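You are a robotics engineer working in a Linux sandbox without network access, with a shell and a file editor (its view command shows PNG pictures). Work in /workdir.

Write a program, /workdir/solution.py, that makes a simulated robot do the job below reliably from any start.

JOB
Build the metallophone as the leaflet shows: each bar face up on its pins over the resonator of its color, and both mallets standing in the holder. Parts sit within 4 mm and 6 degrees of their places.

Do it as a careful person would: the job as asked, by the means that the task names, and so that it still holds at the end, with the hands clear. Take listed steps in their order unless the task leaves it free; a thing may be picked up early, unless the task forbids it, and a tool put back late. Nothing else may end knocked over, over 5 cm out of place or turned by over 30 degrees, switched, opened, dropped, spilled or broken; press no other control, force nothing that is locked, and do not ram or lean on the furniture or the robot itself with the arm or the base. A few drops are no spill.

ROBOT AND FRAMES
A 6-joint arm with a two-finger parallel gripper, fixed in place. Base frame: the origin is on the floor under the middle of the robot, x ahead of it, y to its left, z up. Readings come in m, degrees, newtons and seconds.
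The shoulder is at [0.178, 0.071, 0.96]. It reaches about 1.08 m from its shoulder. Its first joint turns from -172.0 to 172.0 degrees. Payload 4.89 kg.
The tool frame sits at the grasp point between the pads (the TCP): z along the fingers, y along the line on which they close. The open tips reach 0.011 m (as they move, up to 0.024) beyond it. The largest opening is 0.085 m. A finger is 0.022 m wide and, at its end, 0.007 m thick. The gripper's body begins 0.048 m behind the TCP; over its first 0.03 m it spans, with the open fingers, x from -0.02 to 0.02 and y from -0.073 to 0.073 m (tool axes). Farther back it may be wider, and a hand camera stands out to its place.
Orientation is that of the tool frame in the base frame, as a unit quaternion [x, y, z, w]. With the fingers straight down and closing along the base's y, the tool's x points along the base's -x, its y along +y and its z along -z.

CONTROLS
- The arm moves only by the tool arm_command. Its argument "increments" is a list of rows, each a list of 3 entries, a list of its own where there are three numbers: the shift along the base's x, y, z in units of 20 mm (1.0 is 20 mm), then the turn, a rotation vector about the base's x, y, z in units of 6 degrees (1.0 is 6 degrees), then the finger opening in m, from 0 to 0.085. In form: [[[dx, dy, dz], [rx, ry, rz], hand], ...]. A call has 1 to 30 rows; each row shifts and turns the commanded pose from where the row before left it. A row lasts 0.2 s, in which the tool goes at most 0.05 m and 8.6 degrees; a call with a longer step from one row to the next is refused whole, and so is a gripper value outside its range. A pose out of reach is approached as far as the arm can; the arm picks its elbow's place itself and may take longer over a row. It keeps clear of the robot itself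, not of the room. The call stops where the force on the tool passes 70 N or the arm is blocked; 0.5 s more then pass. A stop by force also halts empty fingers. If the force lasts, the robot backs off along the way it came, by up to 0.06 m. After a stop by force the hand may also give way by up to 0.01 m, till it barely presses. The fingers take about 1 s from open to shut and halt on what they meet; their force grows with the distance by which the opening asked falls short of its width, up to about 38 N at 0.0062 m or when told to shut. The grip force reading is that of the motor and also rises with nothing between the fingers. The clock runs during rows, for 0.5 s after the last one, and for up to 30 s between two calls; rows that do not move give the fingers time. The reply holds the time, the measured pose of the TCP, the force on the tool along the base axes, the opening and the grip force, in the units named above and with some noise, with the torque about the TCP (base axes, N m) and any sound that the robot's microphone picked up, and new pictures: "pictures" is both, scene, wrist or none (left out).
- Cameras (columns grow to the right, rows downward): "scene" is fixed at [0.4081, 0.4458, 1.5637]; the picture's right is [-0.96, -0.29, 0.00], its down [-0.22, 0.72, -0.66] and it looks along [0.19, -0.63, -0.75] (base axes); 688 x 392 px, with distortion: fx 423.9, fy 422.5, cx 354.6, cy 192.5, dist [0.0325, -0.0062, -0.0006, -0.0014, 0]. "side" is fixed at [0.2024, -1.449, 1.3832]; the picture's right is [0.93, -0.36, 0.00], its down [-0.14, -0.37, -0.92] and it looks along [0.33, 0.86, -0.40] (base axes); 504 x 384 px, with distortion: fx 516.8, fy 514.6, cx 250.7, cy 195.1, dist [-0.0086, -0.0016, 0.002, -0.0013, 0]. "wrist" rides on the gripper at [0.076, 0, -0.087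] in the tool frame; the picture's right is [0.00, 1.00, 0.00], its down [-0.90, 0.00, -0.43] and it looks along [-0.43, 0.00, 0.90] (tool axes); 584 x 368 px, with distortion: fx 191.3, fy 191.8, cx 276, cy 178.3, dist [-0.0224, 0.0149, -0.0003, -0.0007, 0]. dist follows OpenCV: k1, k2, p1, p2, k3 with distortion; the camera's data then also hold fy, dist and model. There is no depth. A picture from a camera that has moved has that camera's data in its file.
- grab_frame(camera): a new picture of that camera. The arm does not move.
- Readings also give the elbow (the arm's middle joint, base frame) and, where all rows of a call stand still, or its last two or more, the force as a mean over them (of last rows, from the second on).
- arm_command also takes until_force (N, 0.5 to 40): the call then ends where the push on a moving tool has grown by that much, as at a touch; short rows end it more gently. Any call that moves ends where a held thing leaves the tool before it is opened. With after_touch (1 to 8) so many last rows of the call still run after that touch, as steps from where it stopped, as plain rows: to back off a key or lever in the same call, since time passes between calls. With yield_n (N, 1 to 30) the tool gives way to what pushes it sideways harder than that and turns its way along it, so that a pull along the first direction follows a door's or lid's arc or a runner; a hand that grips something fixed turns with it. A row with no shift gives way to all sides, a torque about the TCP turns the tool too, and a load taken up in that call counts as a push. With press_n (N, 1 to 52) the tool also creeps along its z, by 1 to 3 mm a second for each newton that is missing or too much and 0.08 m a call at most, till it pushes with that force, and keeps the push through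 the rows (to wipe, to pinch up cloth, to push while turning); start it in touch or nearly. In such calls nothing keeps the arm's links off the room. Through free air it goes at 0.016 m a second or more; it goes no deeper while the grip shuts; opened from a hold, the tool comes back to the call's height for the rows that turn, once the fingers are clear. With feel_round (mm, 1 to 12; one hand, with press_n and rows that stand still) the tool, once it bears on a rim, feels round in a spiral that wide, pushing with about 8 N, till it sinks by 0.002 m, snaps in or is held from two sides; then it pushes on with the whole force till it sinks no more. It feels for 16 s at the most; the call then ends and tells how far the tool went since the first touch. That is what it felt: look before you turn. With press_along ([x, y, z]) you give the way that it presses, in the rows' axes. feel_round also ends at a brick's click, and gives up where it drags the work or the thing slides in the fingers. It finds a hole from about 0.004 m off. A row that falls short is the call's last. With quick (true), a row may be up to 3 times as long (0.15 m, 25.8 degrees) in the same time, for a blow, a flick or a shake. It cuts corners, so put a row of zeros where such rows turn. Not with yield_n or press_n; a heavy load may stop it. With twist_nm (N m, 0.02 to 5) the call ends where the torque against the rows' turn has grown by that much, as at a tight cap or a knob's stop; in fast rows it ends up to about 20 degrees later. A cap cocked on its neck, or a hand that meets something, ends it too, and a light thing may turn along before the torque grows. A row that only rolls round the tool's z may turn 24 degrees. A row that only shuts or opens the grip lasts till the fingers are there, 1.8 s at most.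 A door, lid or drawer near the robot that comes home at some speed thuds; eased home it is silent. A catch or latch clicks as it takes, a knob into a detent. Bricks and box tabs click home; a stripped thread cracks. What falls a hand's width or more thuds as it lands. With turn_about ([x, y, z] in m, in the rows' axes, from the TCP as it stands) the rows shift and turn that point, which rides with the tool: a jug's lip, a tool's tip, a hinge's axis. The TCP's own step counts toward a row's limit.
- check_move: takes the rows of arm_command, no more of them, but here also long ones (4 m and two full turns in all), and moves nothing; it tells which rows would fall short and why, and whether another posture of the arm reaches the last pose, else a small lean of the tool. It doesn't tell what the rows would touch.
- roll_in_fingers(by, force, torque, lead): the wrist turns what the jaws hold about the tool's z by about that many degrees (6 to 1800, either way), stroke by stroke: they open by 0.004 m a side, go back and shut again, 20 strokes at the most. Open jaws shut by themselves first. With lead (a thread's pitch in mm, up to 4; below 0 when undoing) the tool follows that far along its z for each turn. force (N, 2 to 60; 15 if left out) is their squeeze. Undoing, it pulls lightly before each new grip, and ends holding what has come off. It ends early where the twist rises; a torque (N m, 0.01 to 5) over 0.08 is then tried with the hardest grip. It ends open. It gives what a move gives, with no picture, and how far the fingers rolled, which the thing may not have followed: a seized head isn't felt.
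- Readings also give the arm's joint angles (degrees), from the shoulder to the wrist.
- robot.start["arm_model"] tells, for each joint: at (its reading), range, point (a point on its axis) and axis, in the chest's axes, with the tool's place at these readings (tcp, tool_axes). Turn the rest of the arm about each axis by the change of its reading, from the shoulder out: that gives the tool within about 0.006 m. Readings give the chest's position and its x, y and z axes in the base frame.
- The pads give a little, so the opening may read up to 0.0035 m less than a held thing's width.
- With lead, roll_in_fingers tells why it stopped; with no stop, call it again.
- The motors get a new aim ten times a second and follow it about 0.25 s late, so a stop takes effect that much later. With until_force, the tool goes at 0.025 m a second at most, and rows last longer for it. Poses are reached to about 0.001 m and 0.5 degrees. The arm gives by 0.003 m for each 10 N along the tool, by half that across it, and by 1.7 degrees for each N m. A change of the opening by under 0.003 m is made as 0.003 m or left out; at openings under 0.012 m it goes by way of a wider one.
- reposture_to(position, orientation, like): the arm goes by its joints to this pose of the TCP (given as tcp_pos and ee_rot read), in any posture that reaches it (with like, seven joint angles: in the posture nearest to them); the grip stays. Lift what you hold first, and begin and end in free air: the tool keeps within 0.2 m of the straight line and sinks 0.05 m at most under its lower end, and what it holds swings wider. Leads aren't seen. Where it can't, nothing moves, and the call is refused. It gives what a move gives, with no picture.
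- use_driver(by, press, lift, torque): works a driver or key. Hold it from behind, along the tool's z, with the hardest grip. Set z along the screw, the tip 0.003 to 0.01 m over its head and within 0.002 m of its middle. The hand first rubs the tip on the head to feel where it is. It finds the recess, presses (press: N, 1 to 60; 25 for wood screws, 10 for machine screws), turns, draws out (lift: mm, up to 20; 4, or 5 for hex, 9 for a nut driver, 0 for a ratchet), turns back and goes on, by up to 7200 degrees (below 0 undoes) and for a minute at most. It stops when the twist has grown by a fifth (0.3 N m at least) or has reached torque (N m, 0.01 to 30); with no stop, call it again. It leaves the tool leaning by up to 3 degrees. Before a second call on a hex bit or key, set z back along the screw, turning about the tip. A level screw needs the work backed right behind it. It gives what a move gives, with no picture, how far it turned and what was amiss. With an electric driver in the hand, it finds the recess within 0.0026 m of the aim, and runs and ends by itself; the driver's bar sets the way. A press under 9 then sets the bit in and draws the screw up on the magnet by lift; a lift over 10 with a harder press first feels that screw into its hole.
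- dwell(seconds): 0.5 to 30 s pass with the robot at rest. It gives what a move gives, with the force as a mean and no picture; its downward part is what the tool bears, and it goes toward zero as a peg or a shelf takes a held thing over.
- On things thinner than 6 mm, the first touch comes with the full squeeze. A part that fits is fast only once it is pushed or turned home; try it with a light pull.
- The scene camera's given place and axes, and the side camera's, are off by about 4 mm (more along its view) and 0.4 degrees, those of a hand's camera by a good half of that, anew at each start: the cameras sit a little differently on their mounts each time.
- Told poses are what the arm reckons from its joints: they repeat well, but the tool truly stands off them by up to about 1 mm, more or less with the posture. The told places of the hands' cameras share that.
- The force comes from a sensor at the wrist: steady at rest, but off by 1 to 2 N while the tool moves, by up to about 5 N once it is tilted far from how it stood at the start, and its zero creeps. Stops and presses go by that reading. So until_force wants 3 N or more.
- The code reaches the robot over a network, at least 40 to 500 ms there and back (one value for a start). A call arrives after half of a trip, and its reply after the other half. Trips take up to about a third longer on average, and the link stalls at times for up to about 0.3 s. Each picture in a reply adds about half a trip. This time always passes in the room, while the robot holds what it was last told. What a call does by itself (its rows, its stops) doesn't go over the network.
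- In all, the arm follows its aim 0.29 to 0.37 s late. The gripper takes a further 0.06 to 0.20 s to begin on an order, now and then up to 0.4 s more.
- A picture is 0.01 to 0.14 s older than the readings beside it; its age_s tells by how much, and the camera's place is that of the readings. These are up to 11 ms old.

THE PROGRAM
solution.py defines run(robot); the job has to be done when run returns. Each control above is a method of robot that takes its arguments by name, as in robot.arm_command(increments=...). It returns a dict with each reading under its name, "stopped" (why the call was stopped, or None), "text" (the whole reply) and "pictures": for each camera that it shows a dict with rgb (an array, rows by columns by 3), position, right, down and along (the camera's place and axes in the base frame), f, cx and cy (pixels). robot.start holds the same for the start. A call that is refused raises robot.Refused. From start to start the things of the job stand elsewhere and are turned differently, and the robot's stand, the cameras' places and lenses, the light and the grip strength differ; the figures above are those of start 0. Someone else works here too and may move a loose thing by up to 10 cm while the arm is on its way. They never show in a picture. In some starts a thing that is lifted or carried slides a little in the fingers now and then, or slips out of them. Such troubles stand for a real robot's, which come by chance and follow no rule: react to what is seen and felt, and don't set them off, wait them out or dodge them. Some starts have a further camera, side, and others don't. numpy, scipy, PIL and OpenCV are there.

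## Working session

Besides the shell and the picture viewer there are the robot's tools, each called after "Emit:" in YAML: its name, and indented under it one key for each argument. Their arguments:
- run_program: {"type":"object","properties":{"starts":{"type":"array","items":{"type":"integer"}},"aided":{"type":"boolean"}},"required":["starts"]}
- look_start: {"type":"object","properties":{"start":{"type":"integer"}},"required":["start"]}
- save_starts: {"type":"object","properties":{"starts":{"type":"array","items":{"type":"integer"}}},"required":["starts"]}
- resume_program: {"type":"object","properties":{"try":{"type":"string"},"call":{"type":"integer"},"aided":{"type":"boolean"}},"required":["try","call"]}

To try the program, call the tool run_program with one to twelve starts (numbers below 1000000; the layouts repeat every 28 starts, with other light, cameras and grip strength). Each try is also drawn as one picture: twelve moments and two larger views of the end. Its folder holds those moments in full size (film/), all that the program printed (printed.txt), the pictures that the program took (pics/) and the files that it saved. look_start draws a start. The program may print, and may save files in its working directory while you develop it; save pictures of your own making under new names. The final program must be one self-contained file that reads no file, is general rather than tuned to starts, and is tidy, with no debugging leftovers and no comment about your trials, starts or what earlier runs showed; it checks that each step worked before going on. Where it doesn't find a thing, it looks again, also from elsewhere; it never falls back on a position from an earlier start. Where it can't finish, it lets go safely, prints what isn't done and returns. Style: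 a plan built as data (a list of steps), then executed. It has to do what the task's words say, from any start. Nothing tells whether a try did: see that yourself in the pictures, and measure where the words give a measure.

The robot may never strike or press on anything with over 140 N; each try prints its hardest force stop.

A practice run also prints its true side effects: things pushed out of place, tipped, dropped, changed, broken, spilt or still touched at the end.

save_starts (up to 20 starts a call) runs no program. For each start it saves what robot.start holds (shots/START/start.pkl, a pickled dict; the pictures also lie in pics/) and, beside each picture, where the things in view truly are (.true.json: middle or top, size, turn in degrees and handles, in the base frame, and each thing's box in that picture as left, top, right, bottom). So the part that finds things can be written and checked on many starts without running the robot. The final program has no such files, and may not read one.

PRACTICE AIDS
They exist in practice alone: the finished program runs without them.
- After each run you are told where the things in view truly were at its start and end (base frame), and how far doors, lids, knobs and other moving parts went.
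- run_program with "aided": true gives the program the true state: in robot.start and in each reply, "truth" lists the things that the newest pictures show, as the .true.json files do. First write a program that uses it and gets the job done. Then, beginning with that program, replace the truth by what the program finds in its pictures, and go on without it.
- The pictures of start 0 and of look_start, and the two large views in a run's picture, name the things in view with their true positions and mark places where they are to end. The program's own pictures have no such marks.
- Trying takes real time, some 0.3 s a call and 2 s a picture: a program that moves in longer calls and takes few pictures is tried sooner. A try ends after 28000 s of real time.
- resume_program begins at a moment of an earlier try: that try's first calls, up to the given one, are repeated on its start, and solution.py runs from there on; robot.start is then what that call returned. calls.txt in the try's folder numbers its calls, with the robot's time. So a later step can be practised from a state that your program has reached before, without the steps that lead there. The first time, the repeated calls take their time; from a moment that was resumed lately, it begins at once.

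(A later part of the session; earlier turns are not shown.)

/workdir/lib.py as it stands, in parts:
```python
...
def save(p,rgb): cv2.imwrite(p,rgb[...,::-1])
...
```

```bash
cd /workdir && sed -n 1561,1928p solution.py | head -c 29900
```

```text
def route(bench, start, end, opening, part=None):
    """Poses to pass from start to end: out and up, across at the lowest height that is clear of all, and down."""
    held = np.zeros((0, 3)) if part is None else apply(inverse(start) @ part.pose, part.shape.skin[::2])
    obstacles, routes = bench.obstacles(part), []
    leave, arrive = ([tool] + way_out(tool, opening, held, obstacles) for tool in (start, end))
    for height in np.arange(TRAVEL_HEIGHT, 0.3, 0.02):
        up, down = (way + rising(way[-1], bench.level + height - apply(way[-1], np.r_[held, [0.024 * Z]])[:, 2].min())
                    for way in (leave, arrive))
        way = sweep(up[-1], down[-1], 0.015)
        middles, radii = robot_balls(way, opening)
        balls = np.concatenate([middles, apply(way, held)], 1), np.r_[radii, np.zeros(len(held))] + 8 * MM
        cost = crowding(bench, *balls, obstacles).max() + (0 if np.isfinite(strain(way)).all() else 50)
        routes.append((min(cost, 100) + height, up[1:] + down[::-1]))
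        if cost < 0.3:
            break
    return min(routes, key=lambda option: option[0])[1]


def viewpoint(bench, target, yaw, tilt, distance):
    """A tool pose from which the hand's camera looks at the target, leaning outward as far as the reach needs."""
    outward = unit(np.cross(target - SHOULDER, Z))
    for extra, farther in product(range(0, 46, 9), (0, 0.04, 0.08)):
        rotation = turn(outward, extra) @ turn(Z, yaw) @ tilted(tilt)
        tool = pose(target - rotation @ (HAND_CAMERA[:3, 3] + (distance + farther) * unit(Z - 0.14 * X)), rotation)
        if np.isfinite(strain(tool)) and posture(tool).span < 0.785:
            if bench.frame.pose is None or crowding(bench, *robot_balls(tool, OPEN), bench.obstacles()) < 0.1:
                return tool
    return None


# ---------------------------------------------------------------- the job

# Looks of the hand's camera: the point looked at (mm), the tool's yaw and tilt, and the distance (mm).
# Overviews are given in the base frame, the others from the instrument's frame or from a part.
OVERVIEWS = [((950, -150, 800), 0, 30, 500)] + [((720, y, 750), 0, 0, 450) for y in (100, -150, -400)]
SURVEY = [((10, -350, 0), 0, 20, 250), ((-150, -350, 0), 0, 0, 250), ((-260, -170, 0), 0, 0, 270),
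          ((-170, -20, 0), 0, 25, 250), ((-260, 130, 0), 0, 0, 270), ((-150, 310, 0), 0, 0, 250),
          ((20, 310, 0), 0, 15, 250), ((0, 300, 0), 90, 20, 230), ((0, 60, 75), 90, 30, 200),
          ((110, -20, 0), 150, 0, 270), ((40, -340, 0), 150, 0, 250), ((-150, 0, 0), -90, 15, 230),
          ((0, -60, 75), -90, 25, 200)]
AROUND = [((0, 0, 0), -60, 10, 250), ((0, 0, 0), 0, 25, 250), ((0, 0, 0), 70, 10, 250), ((0, 0, 0), 140, 0, 250)]
INSPECTION = [((0, 80, 90), 0, 20, 200), ((0, -80, 90), 0, 20, 230), ((0, -200, 90), 60, 45, 260)]
ATTEMPTS = 9
HOVER = 6 * MM  # how far above its entry a part is measured against its place

# Rounds of feeling for a seat: the number of tries, and by how much (mm) the camera may misjudge the part's distance.
FEELING = [(8, 1.2), (16, 2.2), (24, 3.5)]

# How far a held part may be off, across the fingers, between them and upward as it was taken:
# if it came from a flat top, and if it leaned or has slid.
FIRM, LOOSE = spreads((0.6, 0.3, 0.08), (0.15, 0.1, 0.1)), spreads((1.5, 0.5, 1.0), (0.5, 2, 0.3))


class Builder:
    """The steps of the job.

    part is the one in work, and source is where it was last taken from. While it is held, hold is the grip on it,
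    in_hand its pose in the tool's frame and doubt how far that may be off, along the axes of doubt_axes.
    """

    def __init__(self, robot, parts):
        self.arm, self.bench = Arm(robot), Bench(parts)
        self.room_views = [View(picture) for name, picture in robot.start['pictures'].items() if name != 'wrist']
        self.part = self.source = self.hold = self.in_hand = self.doubt = self.doubt_axes = None

    def travel(self, target):
        held = None if self.hold is None else self.part
        if held:
            held.pose = self.arm.aim @ self.in_hand
        self.arm.go(*route(self.bench, self.arm.aim, target, self.arm.width, held))

    def looks(self, origin, places):
        views, self.arm.opening = [], OPEN
        for point, yaw, tilt, distance in places:
            tool = viewpoint(self.bench, origin + np.multiply(point, MM), yaw, tilt, distance * MM)
            if tool is not None:
                self.travel(tool)
                views.append(self.arm.look())
        return views

    # ---- finding

    def survey(self):
        """Find the frame, what stands around it and the parts, and learn how the hand's camera sits."""
        bench, views = self.bench, []
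        for point, yaw, tilt, distance in OVERVIEWS:
            yaw += bench.random.uniform(-10, 10)
            self.arm.go(viewpoint(bench, np.multiply(point, MM), yaw, tilt, distance * MM))
            views.append(self.arm.look())
        if not bench.find_fixtures(views + self.room_views):
            raise Trouble('the frame, its mat and the leaflet were not all found')
        views += self.looks(bench.frame.pose[:3, 3], SURVEY)
        if not bench.refine_fixtures(views):
            raise Trouble('the frame is not where it was first seen')
        bench.find_missing(views, LIKELY)
        bench.calibrate(views)
        if bench.missing:
            self.scan([])

    def scan(self, views):
        """Look all over the table, from new places each time, for the parts that are missing or have been moved."""
        bench = self.bench
        views += self.looks(bench.frame.pose[:3, 3] + bench.random.uniform(-0.03, 0.03, 3) * (X + Y), SURVEY)
        bench.follow_frame(views)
        bench.forget_moved(views, bench.frame.middle, np.inf)
        bench.find_missing(views, SURE)
        for part in bench.missing:
            if part.pose is None and part.lead is not None:
                place = apply(part.lead, [part.shape.bounds[0]])[0]
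                bench.find_missing(views + self.looks(place, AROUND), LIKELY, bench.region(place, (0.15, 0.15)))

    def relocate(self):
        """Find the part in work: first where it was left or along the hand's last way, then all over the table."""
        bench, place = self.bench, np.r_[self.arm.pose[:2, 3], self.bench.level]
        if self.part.placed:
            place = apply(bench.seat_of(self.part), [self.part.shape.bounds[0]])[0]
        elif self.source is not None:
            place[:2] += np.clip(self.source[:2] - place[:2], -0.08, 0.08)
        views = self.looks(place, AROUND)
        bench.follow_frame(views)
        bench.sits(self.part, views)
        bench.forget_moved(views, place, 0.25)
        bench.find_missing(views, SURE, bench.region(place, (0.22, 0.22)))
        if bench.missing:
            self.scan(views)
        if self.part.pose is None:
            raise Trouble('it was not found')

    # ---- handling

    def make_room(self):
        """If it helps, push a bar aside so that the fingers get at the part in work."""
        arm, (bar, way) = self.arm, choose_shove(self.bench, self.part)
        if bar:
            arm.opening, self.source = 0, self.part.middle
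            self.travel(backed(way[0], STAND_OFF))
            if not arm.feel((backed(way[0], 6 * MM), 5 * MM), (way[0], 2 * MM)):
                arm.feel((way[-1], 3 * MM), force=12)
            arm.go(backed(arm.aim, STAND_OFF))
            bar.pose = None

    def take(self, wary):
        """Look at the part from close by, grip it and check the grip; gives the planned carry."""
        arm, bench, part = self.arm, self.bench, self.part
        for _ in range(3):
            carry, spare = choose_take(bench, part)
            if carry.grip is None:
                self.make_room()
                raise Trouble('no grip on it is in reach and clear of the other things')
            planned = part.pose @ carry.grip.tools[carry.take]
            arm.opening = min(carry.grip.width + 2 * spare, OPEN)
            self.travel(backed(planned, STAND_OFF))
            view = arm.look()
            if not bench.measure(part, view):
                raise Trouble('it is not where it was')
            if wary and bench.forget_moved([view], part.middle, 0.13):
                raise Trouble('something near it has been moved')
            tool = part.pose @ carry.grip.tools[carry.take]
            if np.all(np.abs(step_of(inverse(planned) @ tool)) < spreads(3, 3)):
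                break
        arm.feel((backed(tool, 0.04), 5 * MM), (backed(tool, 6 * MM), 5 * MM), (tool, 2 * MM))
        if np.linalg.norm(arm.pose[:3, 3] - tool[:3, 3]) > 3 * MM:
            part.misses.append(tool)
            raise Trouble('the fingers met something on their way to it')
        arm.fingers(0)
        off = step_of(inverse(arm.pose) @ tool) * [1, 0, 1, 0, 1, 0]
        self.hold, self.in_hand = carry.grip, nudge(off) @ inverse(carry.grip.tools[carry.take])
        self.doubt, self.source = FIRM if lies_flat(part) else LOOSE, part.middle
        self.doubt_axes = pose(rotation=axes_from(arm.pose[2, :3], np.cross(Y, arm.pose[2, :3])))
        if not self.holds():
            part.misses.append(tool)
            raise Trouble('the fingers did not get hold of it')
        part.placed = False
        return carry

    def holds(self):
        hold = self.hold
        return hold is not None and max(hold.width - 4.5 * MM, 0.8 * MM) < self.arm.width < hold.width + 3.5 * MM

    def check_grip(self):
        if not self.holds():
            raise Trouble('it has slipped from the fingers')

    def watch(self):
        """Measure where the frame stands and how the part sits in the fingers; gives whether it has slid."""
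        arm, bench, part, before = self.arm, self.bench, self.part, self.in_hand
        view = arm.look()
        self.check_grip()
        starts, trials = [(view.tool @ before, self.doubt)], []
        if not isinstance(part, Mallet):  # its plain handle is in line with the camera: only touch tells of a slide
            guesses = view.tool @ nudge(bench.random.normal(0, spreads((6, 0.3, 6), (0.5, 8, 0.5)), (3000, 6))) @ before
            guesses = guesses[np.argsort(-rate(part.shape, guesses, [view], [], 1.5 * MM))[:60]]
            starts += [(guess, LOOSE) for guess in [view.tool @ before, *best_apart(part.shape, guesses, 2 * MM, 4)]]
        for part.pose, doubt in starts:
            fit({part: doubt}, [view], bench.things(), (4, 2.5, 2), pivots={part: inverse(before) @ self.doubt_axes})
            trials.append((support(part, [view], bench.things()) * (1 if trials else 1.12), part.pose, doubt))
        score, part.pose, self.doubt = max(trials, key=lambda trial: trial[0])
        if not bench.register(view):
            raise Trouble('the frame is not where it was')
        self.in_hand = inverse(view.tool) @ part.pose
        slide = step_of(self.in_hand @ inverse(before))
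        if score < UNLIKELY:
            raise Trouble('it cannot be made out in the fingers')
        return np.any(np.abs(slide) > spreads(3, 3))

    def bring(self, goal, carry):
        """Carry the held part to a goal pose, in the way round that the carry has chosen."""
        self.in_hand = self.in_hand @ carry.grip.tools[carry.take] @ inverse(carry.grip.tools[carry.leave])
        self.travel(goal @ inverse(self.in_hand))
        self.check_grip()

    def replan(self, stops=0):
        """The best carry for the part as it now sits in the fingers."""
        turns = self.hold.tools @ inverse(self.hold.tools[0])
        hold = Grip(turns @ inverse(self.in_hand), self.hold.width, 0, max(stops, self.hold.stops))
        self.part.pose = self.arm.pose @ self.in_hand
        return choose_carry(self.bench, self.part, [(hold, np.r_[0, np.full(len(turns) - 1, np.inf)])])

    def gap(self):
        """How far the held part's keys are from their places."""
        keys = self.part.keys
        return np.mean(apply(self.arm.pose @ self.in_hand, keys) - apply(self.bench.seat_of(self.part), keys), 0)

    def feel_in(self, drop, tries, spread):
        """Feel the held part down to drop above its seat; gives whether it went in.

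        errors are guesses at how far it is from where it seems to be. Each time that it catches, those that
        do not explain this lose belief, and the next try goes where most belief is left.
        """
        arm, part, random = self.arm, self.part, self.bench.random
        sight = unit(apply(self.in_hand, part.keys).mean(0) - HAND_CAMERA[:3, 3])
        ways = np.r_[np.diag((spread / 2, 0.4 + spread / 12, spread / 2)), [spread * sight]] @ arm.pose[:3, :3].T
        errors = random.standard_t(3, (30000, 4)) @ ways * MM
        errors = errors[np.linalg.norm(errors, axis=1) < 10 * MM]
        home, belief = pose(arm.pose[:3, 3] - self.gap(), arm.aim[:3, :3]), np.ones(len(errors))
        place, start, (force, stride) = np.zeros(3), part.entry + HOVER, part.touch
        for _ in range(tries):
            line, engaged = shifted(home, place), max(min(start - 10 * MM, part.entry - HOVER), drop)
            arm.feel((shifted(arm.aim, (start - self.gap()[2]) * Z), 3 * MM), (shifted(line, start * Z), 1.5 * MM),
                     (shifted(line, engaged * Z), stride), (shifted(line, drop * Z), 2.7 * stride), force=force)
            self.check_grip()
            gap = self.gap()
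            if gap[2] < max(drop + 3 * MM, part.longest_drop):
                return True
            met = gap + random.uniform(0.4, 1, (len(errors), 1)) * (place - gap) * (X + Y)  # the hand bends aside
            belief *= part.catches(met + errors + random.normal(0, 0.25 * MM, errors.shape))
            places = -random.choice(errors, 400, p=belief / belief.sum()) * (X + Y)
            place = places[np.exp(-np.sum((places[:, None] - places) ** 2, 2) / (0.9 * MM) ** 2).sum(1).argmax()]
            near = np.linalg.norm((place - gap)[:2]) < 1.5 * MM
            start = gap[2] + 2 * MM if near else max(gap[2], part.entry) + 3 * MM
        arm.go(shifted(arm.aim, (part.entry + 12 * MM - self.gap()[2]) * Z))
        return False

    def insert(self, drop):
        """Lower the held part into its seat; gives False if it has slid in the fingers instead."""
        for tries, spread in FEELING:
            above = shifted(self.bench.seat_of(self.part), (self.part.entry + HOVER) * Z)
            self.arm.feel((above @ inverse(self.in_hand), 5 * MM))
            if self.watch():
                return False
            if self.feel_in(drop, tries, spread):
                return True
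        raise Trouble('it does not go into its place')

    def release(self):
        self.arm.fingers(self.arm.opening or self.arm.width + 8 * MM)
        self.hold = None
        self.arm.go(backed(self.arm.aim, STAND_OFF))

    def set_down(self, carry):
        """Lay the held part on the mat; if it is left to tip over, it has to be found anew."""
        arm = self.arm
        self.bring(shifted(carry.rest, 0.09 * Z), carry)
        rest = carry.rest @ inverse(self.in_hand)
        arm.feel((shifted(rest, (carry.drop + 5 * MM) * Z), 5 * MM), (shifted(rest, carry.drop * Z), 1.5 * MM), force=4)
        self.check_grip()
        self.part.pose, self.source = shifted(arm.pose @ self.in_hand, -carry.drop * Z), None
        if levelled(self.part) is None:
            self.source, self.part.pose = self.part.middle, None
        self.release()

    def deliver(self, carry):
        """Put the held part into its seat and look whether it sits there, or put it down to be taken better."""
        bench, part = self.bench, self.part
        for _ in range(5):
            if carry.grip is None:
                break
            if carry.rest is not None:
                return self.set_down(carry)
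            self.bring(shifted(bench.seat_of(part), (part.entry + 0.025) * Z), carry)
            if not self.watch() and self.insert(carry.drop):
                part.placed = True
                self.release()
                view, part.pose = self.arm.look(), bench.seat_of(part)
                if not (bench.register(view) and bench.sits(part, [view])):
                    raise Trouble('it does not sit in its place')
                return None
            carry = self.replan()
        raise Trouble('it keeps sliding in the fingers')

    def let_go(self):
        """After trouble: put down what is held, draw the open hand back, and forget where the part in work is."""
        arm, part = self.arm, self.part
        carry = self.replan(stops=1) if self.holds() else None
        if carry and carry.grip:
            self.set_down(carry)
        elif part:
            if carry or self.hold and arm.width > 3 * MM:  # lower it until it meets something
                arm.feel((shifted(arm.aim, (self.bench.level - arm.aim[2, 3]) * Z), 4 * MM))
            self.release()
        if part:
            part.pose, part.seated = None, False

    # ---- steps

    def install(self, part):
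        """Bring one part to its place, by way of the mat where it has to be taken anew."""
        self.part = part
        for _ in range(6):
            wary = part.pose is not None
            if not wary:
                self.relocate()
            if not part.seated:
                self.deliver(self.take(wary))
            if part.seated:
                self.part = self.source = None
                return
        raise Trouble('it cannot be laid so that a grip suits its place')

    def inspect(self):
        """Look over the bars and the mallets, and put back what has left its place."""
        bench, parts = self.bench, [part for part in self.bench.parts if isinstance(part, (Bar, Mallet))]
        for _ in range(2):
            for part in parts:
                if not part.seated:
                    self.install(part)
            views = self.looks(bench.frame.pose[:3, 3], INSPECTION)
            bench.register(views[0])
            if all([bench.sits(part, views) for part in parts]):
                return
        raise Trouble('not all parts are seen in their places')

    def carry_out(self, step):
        """Run a step, letting go and trying again where it goes wrong; gives the last trouble if it never works."""
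        problem = None
        for attempt in range(ATTEMPTS + 1):
            try:
                if problem:
                    self.let_go()
                if attempt < ATTEMPTS:
                    return step()
            except Exception as trouble:  # be it a failed check, a refused call or a fit that broke down
                problem = trouble
        return problem


def run(robot):
    parts = [*map(Tube, range(8)), Rail(1), Rail(-1), *map(Bar, range(8)), Mallet(1), Mallet(-1)]
    builder = Builder(robot, parts)
    plan = [('find the parts', builder.survey)]
    plan += [(f'fit the {part.name}', partial(builder.install, part)) for part in parts]
    plan += [('inspect the instrument', builder.inspect)]
    for number, (name, step) in enumerate(plan):
        problem = builder.carry_out(step)
        if problem:
            print(f'Could not {name}: {problem}. Not done: {", ".join(name for name, _ in plan[number:])}.')
            return
    print('The metallophone is built.')
```

Emit:
run_program:
  starts: [19002,20015,21024,22010,23023,24004]

```text
start 19002: the program ran to its end; ended at 851 s after 305 calls; force stops 0; side effects: none; picture: runs/035_start19002/film.png
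truly, at the start (base frame, m): pin rail middle [0.61, -0.22, 0.765], turned -90.0 degrees; pin rail middle [0.665, -0.22, 0.765], turned -90.0 degrees; low c tone bar middle [0.768, 0.11, 0.76], turned -90.0 degrees; red resonator middle [0.606, -0.439, 0.788], turned 180.0 degrees; d tone bar middle [0.6, 0.11, 0.76], turned -90.0 degrees; orange resonator middle [0.718, -0.576, 0.784], turned -90.0 degrees; e tone bar middle [0.88, 0.11, 0.76], turned -90.0 degrees; yellow resonator middle [0.778, -0.636, 0.78], turned -90.0 degrees; f tone bar middle [0.656, 0.11, 0.76], turned -90.0 degrees; green resonator middle [0.718, -0.456, 0.778], turned -90.0 degrees; g tone bar middle [0.6, -0.55, 0.76], turned -90.0 degrees; blue resonator middle [0.71, -0.636, 0.775], turned -100.0 degrees; a tone bar middle [0.824, 0.11, 0.76], turned -90.0 degrees; purple resonator middle [0.77, -0.548, 0.772], turned 16.0 degrees; b tone bar middle [0.712, 0.11, 0.76], turned -90.0 degrees; pink resonator middle [0.718, -0.516, 0.769], turned -90.0 degrees
truly, at the end (base frame, m): pin rail middle [0.754, -0.202, 0.841], turned -87.0 degrees; pin rail middle [0.846, -0.202, 0.841], turned -93.0 degrees; low c tone bar middle [0.799, -0.062, 0.846], turned 0.0 degrees; red resonator middle [0.8, -0.063, 0.798], turned -145.0 degrees; d tone bar middle [0.8, -0.101, 0.846], turned 0.0 degrees; orange resonator middle [0.801, -0.102, 0.802], turned -83.0 degrees; e tone bar middle [0.799, -0.142, 0.846], turned 0.0 degrees; yellow resonator middle [0.8, -0.142, 0.806], turned -146.0 degrees; f tone bar middle [0.8, -0.182, 0.846], turned 0.0 degrees; green resonator middle [0.8, -0.182, 0.808], turned -79.0 degrees; g tone bar middle [0.8, -0.221, 0.846], turned 0.0 degrees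; blue resonator middle [0.8, -0.222, 0.811], turned -129.0 degrees; a tone bar middle [0.799, -0.262, 0.846], turned 0.0 degrees; purple resonator middle [0.8, -0.262, 0.814], turned 4.0 degrees; b tone bar middle [0.799, -0.301, 0.846], turned 0.0 degrees; pink resonator middle [0.799, -0.302, 0.817], turned -79.0 degrees
The metallophone is built.

start 20015: the program ran to its end; ended at 736 s after 290 calls; force stops 0; side effects: none; picture: runs/035_start20015/film.png
truly, at the start (base frame, m): pin rail middle [0.56, -0.07, 0.765], turned -90.0 degrees; pin rail middle [0.615, -0.07, 0.765], turned -90.0 degrees; low c tone bar middle [0.718, 0.26, 0.76], turned -90.0 degrees; red resonator middle [0.738, -0.359, 0.788], turned 38.0 degrees; d tone bar middle [0.55, 0.26, 0.76], turned -90.0 degrees; orange resonator middle [0.668, -0.426, 0.784], turned -90.0 degrees; e tone bar middle [0.83, 0.26, 0.76], turned -90.0 degrees; yellow resonator middle [0.728, -0.486, 0.78], turned -90.0 degrees; f tone bar middle [0.606, 0.26, 0.76], turned -90.0 degrees; green resonator middle [0.671, -0.328, 0.778], turned 80.0 degrees; g tone bar middle [0.55, -0.4, 0.76], turned -90.0 degrees; blue resonator middle [0.668, -0.486, 0.775], turned -90.0 degrees; a tone bar middle [0.774, 0.26, 0.76], turned -90.0 degrees; purple resonator middle [0.728, -0.426, 0.772], turned -90.0 degrees; b tone bar middle [0.662, 0.26, 0.76], turned -90.0 degrees; pink resonator middle [0.681, -0.377, 0.769], turned -7.0 degrees
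truly, at the end (base frame, m): pin rail middle [0.704, -0.052, 0.841], turned -87.0 degrees; pin rail middle [0.796, -0.052, 0.841], turned -94.0 degrees; low c tone bar middle [0.75, 0.088, 0.846], turned 0.0 degrees; red resonator middle [0.75, 0.087, 0.798], turned 79.0 degrees; d tone bar middle [0.751, 0.048, 0.846], turned 0.0 degrees; orange resonator middle [0.75, 0.048, 0.802], turned -53.0 degrees; e tone bar middle [0.751, 0.009, 0.846], turned 0.0 degrees; yellow resonator middle [0.75, 0.008, 0.806], turned -54.0 degrees; f tone bar middle [0.75, -0.033, 0.846], turned 0.0 degrees; green resonator middle [0.751, -0.032, 0.808], turned 96.0 degrees; g tone bar middle [0.75, -0.071, 0.846], turned 0.0 degrees; blue resonator middle [0.75, -0.072, 0.811], turned -66.0 degrees; a tone bar middle [0.75, -0.111, 0.846], turned 0.0 degrees; purple resonator middle [0.75, -0.112, 0.814], turned -78.0 degrees; b tone bar middle [0.749, -0.151, 0.846], turned 0.0 degrees; pink resonator middle [0.751, -0.152, 0.817], turned 11.0 degrees
The metallophone is built.

start 21024: the program ran to its end; ended at 704 s after 288 calls; force stops 0; side effects: none; picture: runs/035_start21024/film.png
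truly, at the start (base frame, m): pin rail middle [0.56, -0.12, 0.765], turned -90.0 degrees; pin rail middle [0.6, -0.09, 0.765], turned -88.0 degrees; low c tone bar middle [0.718, 0.21, 0.76], turned -90.0 degrees; red resonator middle [0.728, -0.416, 0.788], turned -90.0 degrees; d tone bar middle [0.55, 0.21, 0.76], turned -90.0 degrees; orange resonator middle [0.668, -0.476, 0.784], turned -90.0 degrees; e tone bar middle [0.83, 0.21, 0.76], turned -90.0 degrees; yellow resonator middle [0.728, -0.536, 0.78], turned -90.0 degrees; f tone bar middle [0.606, 0.21, 0.76], turned -90.0 degrees; green resonator middle [0.666, -0.424, 0.778], turned 152.0 degrees; g tone bar middle [0.55, -0.45, 0.76], turned -90.0 degrees; blue resonator middle [0.668, -0.536, 0.775], turned -90.0 degrees; a tone bar middle [0.774, 0.21, 0.76], turned -90.0 degrees; purple resonator middle [0.728, -0.476, 0.772], turned -90.0 degrees; b tone bar middle [0.662, 0.21, 0.76], turned -90.0 degrees; pink resonator middle [0.889, -0.202, 0.762], turned 94.0 degrees
truly, at the end (base frame, m): pin rail middle [0.704, -0.102, 0.841], turned -87.0 degrees; pin rail middle [0.797, -0.102, 0.841], turned -93.0 degrees; low c tone bar middle [0.75, 0.038, 0.846], turned 0.0 degrees; red resonator middle [0.751, 0.037, 0.798], turned -59.0 degrees; d tone bar middle [0.75, -0.002, 0.846], turned 0.0 degrees; orange resonator middle [0.75, -0.003, 0.802], turned -56.0 degrees; e tone bar middle [0.75, -0.041, 0.846], turned 0.0 degrees; yellow resonator middle [0.75, -0.042, 0.806], turned -56.0 degrees; f tone bar middle [0.75, -0.082, 0.846], turned 0.0 degrees; green resonator middle [0.75, -0.082, 0.808], turned -179.0 degrees; g tone bar middle [0.75, -0.121, 0.846], turned 0.0 degrees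; blue resonator middle [0.75, -0.123, 0.811], turned -68.0 degrees; a tone bar middle [0.749, -0.162, 0.846], turned 0.0 degrees; purple resonator middle [0.75, -0.162, 0.814], turned -78.0 degrees; b tone bar middle [0.75, -0.202, 0.846], turned 0.0 degrees; pink resonator middle [0.75, -0.202, 0.817], turned 161.0 degrees
The metallophone is built.

start 22010: the program ran to its end; ended at 790 s after 297 calls; force stops 0; side effects: none; picture: runs/035_start22010/film.png
truly, at the start (base frame, m): pin rail middle [0.61, -0.17, 0.765], turned -90.0 degrees; pin rail middle [0.665, -0.17, 0.765], turned -90.0 degrees; low c tone bar middle [0.768, 0.16, 0.76], turned -90.0 degrees; red resonator middle [0.778, -0.466, 0.788], turned -90.0 degrees; d tone bar middle [0.6, 0.16, 0.76], turned -90.0 degrees; orange resonator middle [0.577, -0.59, 0.784], turned -15.0 degrees; e tone bar middle [0.88, 0.16, 0.76], turned -90.0 degrees; yellow resonator middle [0.766, -0.596, 0.78], turned 99.0 degrees; f tone bar middle [0.656, 0.16, 0.76], turned -90.0 degrees; green resonator middle [0.718, -0.406, 0.778], turned -90.0 degrees; g tone bar middle [0.579, -0.464, 0.758], turned -90.0 degrees; blue resonator middle [0.718, -0.586, 0.775], turned -90.0 degrees; a tone bar middle [0.824, 0.16, 0.76], turned -90.0 degrees; purple resonator middle [0.778, -0.526, 0.772], turned -90.0 degrees; b tone bar middle [0.712, 0.16, 0.76], turned -90.0 degrees; pink resonator middle [0.66, -0.394, 0.769], turned 173.0 degrees
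truly, at the end (base frame, m): pin rail middle [0.846, -0.152, 0.841], turned -94.0 degrees; pin rail middle [0.754, -0.152, 0.841], turned -87.0 degrees; low c tone bar middle [0.8, -0.011, 0.846], turned 0.0 degrees; red resonator middle [0.8, -0.013, 0.798], turned -60.0 degrees; d tone bar middle [0.8, -0.051, 0.846], turned 0.0 degrees; orange resonator middle [0.8, -0.052, 0.802], turned 26.0 degrees; e tone bar middle [0.801, -0.091, 0.846], turned 0.0 degrees; yellow resonator middle [0.8, -0.093, 0.806], turned 54.0 degrees; f tone bar middle [0.8, -0.131, 0.846], turned 0.0 degrees; green resonator middle [0.8, -0.133, 0.808], turned -75.0 degrees; g tone bar middle [0.799, -0.172, 0.846], turned 0.0 degrees; blue resonator middle [0.8, -0.172, 0.811], turned -109.0 degrees; a tone bar middle [0.8, -0.211, 0.846], turned 0.0 degrees; purple resonator middle [0.8, -0.213, 0.814], turned -128.0 degrees; b tone bar middle [0.8, -0.251, 0.846], turned 0.0 degrees; pink resonator middle [0.8, -0.253, 0.817], turned -169.0 degrees
The metallophone is built.

start 23023: the program ran to its end; ended at 812 s after 298 calls; force stops 0; side effects: none; picture: runs/035_start23023/film.png
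truly, at the start (base frame, m): pin rail middle [0.66, -0.12, 0.765], turned -90.0 degrees; pin rail middle [0.715, -0.12, 0.765], turned -90.0 degrees; low c tone bar middle [0.818, 0.21, 0.76], turned -90.0 degrees; red resonator middle [0.654, -0.334, 0.788], turned 169.0 degrees; d tone bar middle [0.65, 0.21, 0.76], turned -90.0 degrees; orange resonator middle [0.831, -0.414, 0.784], turned 80.0 degrees; e tone bar middle [0.93, 0.21, 0.76], turned -90.0 degrees; yellow resonator middle [0.828, -0.536, 0.78], turned -90.0 degrees; f tone bar middle [0.706, 0.21, 0.76], turned -90.0 degrees; green resonator middle [0.768, -0.356, 0.778], turned -90.0 degrees; g tone bar middle [0.638, -0.523, 0.759], turned 83.0 degrees; blue resonator middle [0.768, -0.536, 0.775], turned -90.0 degrees; a tone bar middle [0.874, 0.21, 0.76], turned -90.0 degrees; purple resonator middle [0.828, -0.476, 0.772], turned -90.0 degrees; b tone bar middle [0.762, 0.21, 0.76], turned -90.0 degrees; pink resonator middle [0.768, -0.416, 0.769], turned -90.0 degrees
truly, at the end (base frame, m): pin rail middle [0.804, -0.102, 0.841], turned -87.0 degrees; pin rail middle [0.896, -0.102, 0.841], turned -93.0 degrees; low c tone bar middle [0.849, 0.038, 0.846], turned 0.0 degrees; red resonator middle [0.851, 0.038, 0.798], turned -153.0 degrees; d tone bar middle [0.85, -0.002, 0.846], turned 0.0 degrees; orange resonator middle [0.85, -0.002, 0.802], turned 70.0 degrees; e tone bar middle [0.85, -0.042, 0.846], turned 0.0 degrees; yellow resonator middle [0.85, -0.043, 0.806], turned -131.0 degrees; f tone bar middle [0.85, -0.082, 0.846], turned 0.0 degrees; green resonator middle [0.85, -0.082, 0.808], turned -73.0 degrees; g tone bar middle [0.85, -0.122, 0.846], turned 0.0 degrees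; blue resonator middle [0.85, -0.123, 0.811], turned -117.0 degrees; a tone bar middle [0.85, -0.162, 0.846], turned 0.0 degrees; purple resonator middle [0.85, -0.163, 0.814], turned -117.0 degrees; b tone bar middle [0.85, -0.202, 0.846], turned 0.0 degrees; pink resonator middle [0.85, -0.202, 0.817], turned -79.0 degrees
The metallophone is built.

start 24004: the program ran to its end; ended at 875 s after 316 calls; force stops 0; side effects: none; picture: runs/035_start24004/film.png
truly, at the start (base frame, m): pin rail middle [0.56, -0.22, 0.765], turned -90.0 degrees; pin rail middle [0.615, -0.22, 0.765], turned -90.0 degrees; low c tone bar middle [0.718, 0.11, 0.76], turned -90.0 degrees; red resonator middle [0.728, -0.516, 0.788], turned -90.0 degrees; d tone bar middle [0.55, 0.11, 0.76], turned -90.0 degrees; orange resonator middle [0.668, -0.576, 0.784], turned -90.0 degrees; e tone bar middle [0.83, 0.11, 0.76], turned -90.0 degrees; yellow resonator middle [0.728, -0.636, 0.78], turned -90.0 degrees; f tone bar middle [0.606, 0.11, 0.76], turned -90.0 degrees; green resonator middle [0.593, -0.436, 0.778], turned -98.0 degrees; g tone bar middle [0.536, -0.604, 0.76], turned 102.0 degrees; blue resonator middle [0.672, -0.522, 0.775], turned 117.0 degrees; a tone bar middle [0.774, 0.11, 0.76], turned -90.0 degrees; purple resonator middle [0.728, -0.576, 0.772], turned -90.0 degrees; b tone bar middle [0.662, 0.11, 0.76], turned -90.0 degrees; pink resonator middle [0.676, -0.467, 0.769], turned 153.0 degrees
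truly, at the end (base frame, m): pin rail middle [0.704, -0.203, 0.841], turned -87.0 degrees; pin rail middle [0.797, -0.203, 0.841], turned -93.0 degrees; low c tone bar middle [0.75, -0.063, 0.846], turned 0.0 degrees; red resonator middle [0.751, -0.063, 0.798], turned -53.0 degrees; d tone bar middle [0.75, -0.103, 0.846], turned 0.0 degrees; orange resonator middle [0.75, -0.103, 0.802], turned -57.0 degrees; e tone bar middle [0.75, -0.143, 0.846], turned 0.0 degrees; yellow resonator middle [0.751, -0.143, 0.806], turned -109.0 degrees; f tone bar middle [0.75, -0.183, 0.846], turned 0.0 degrees; green resonator middle [0.751, -0.183, 0.808], turned -83.0 degrees; g tone bar middle [0.751, -0.223, 0.846], turned 0.0 degrees; blue resonator middle [0.75, -0.223, 0.811], turned 128.0 degrees; a tone bar middle [0.749, -0.263, 0.846], turned 0.0 degrees; purple resonator middle [0.75, -0.263, 0.814], turned -107.0 degrees; b tone bar middle [0.75, -0.302, 0.846], turned 0.0 degrees; pink resonator middle [0.75, -0.303, 0.817], turned -169.0 degrees
The metallophone is built.
```

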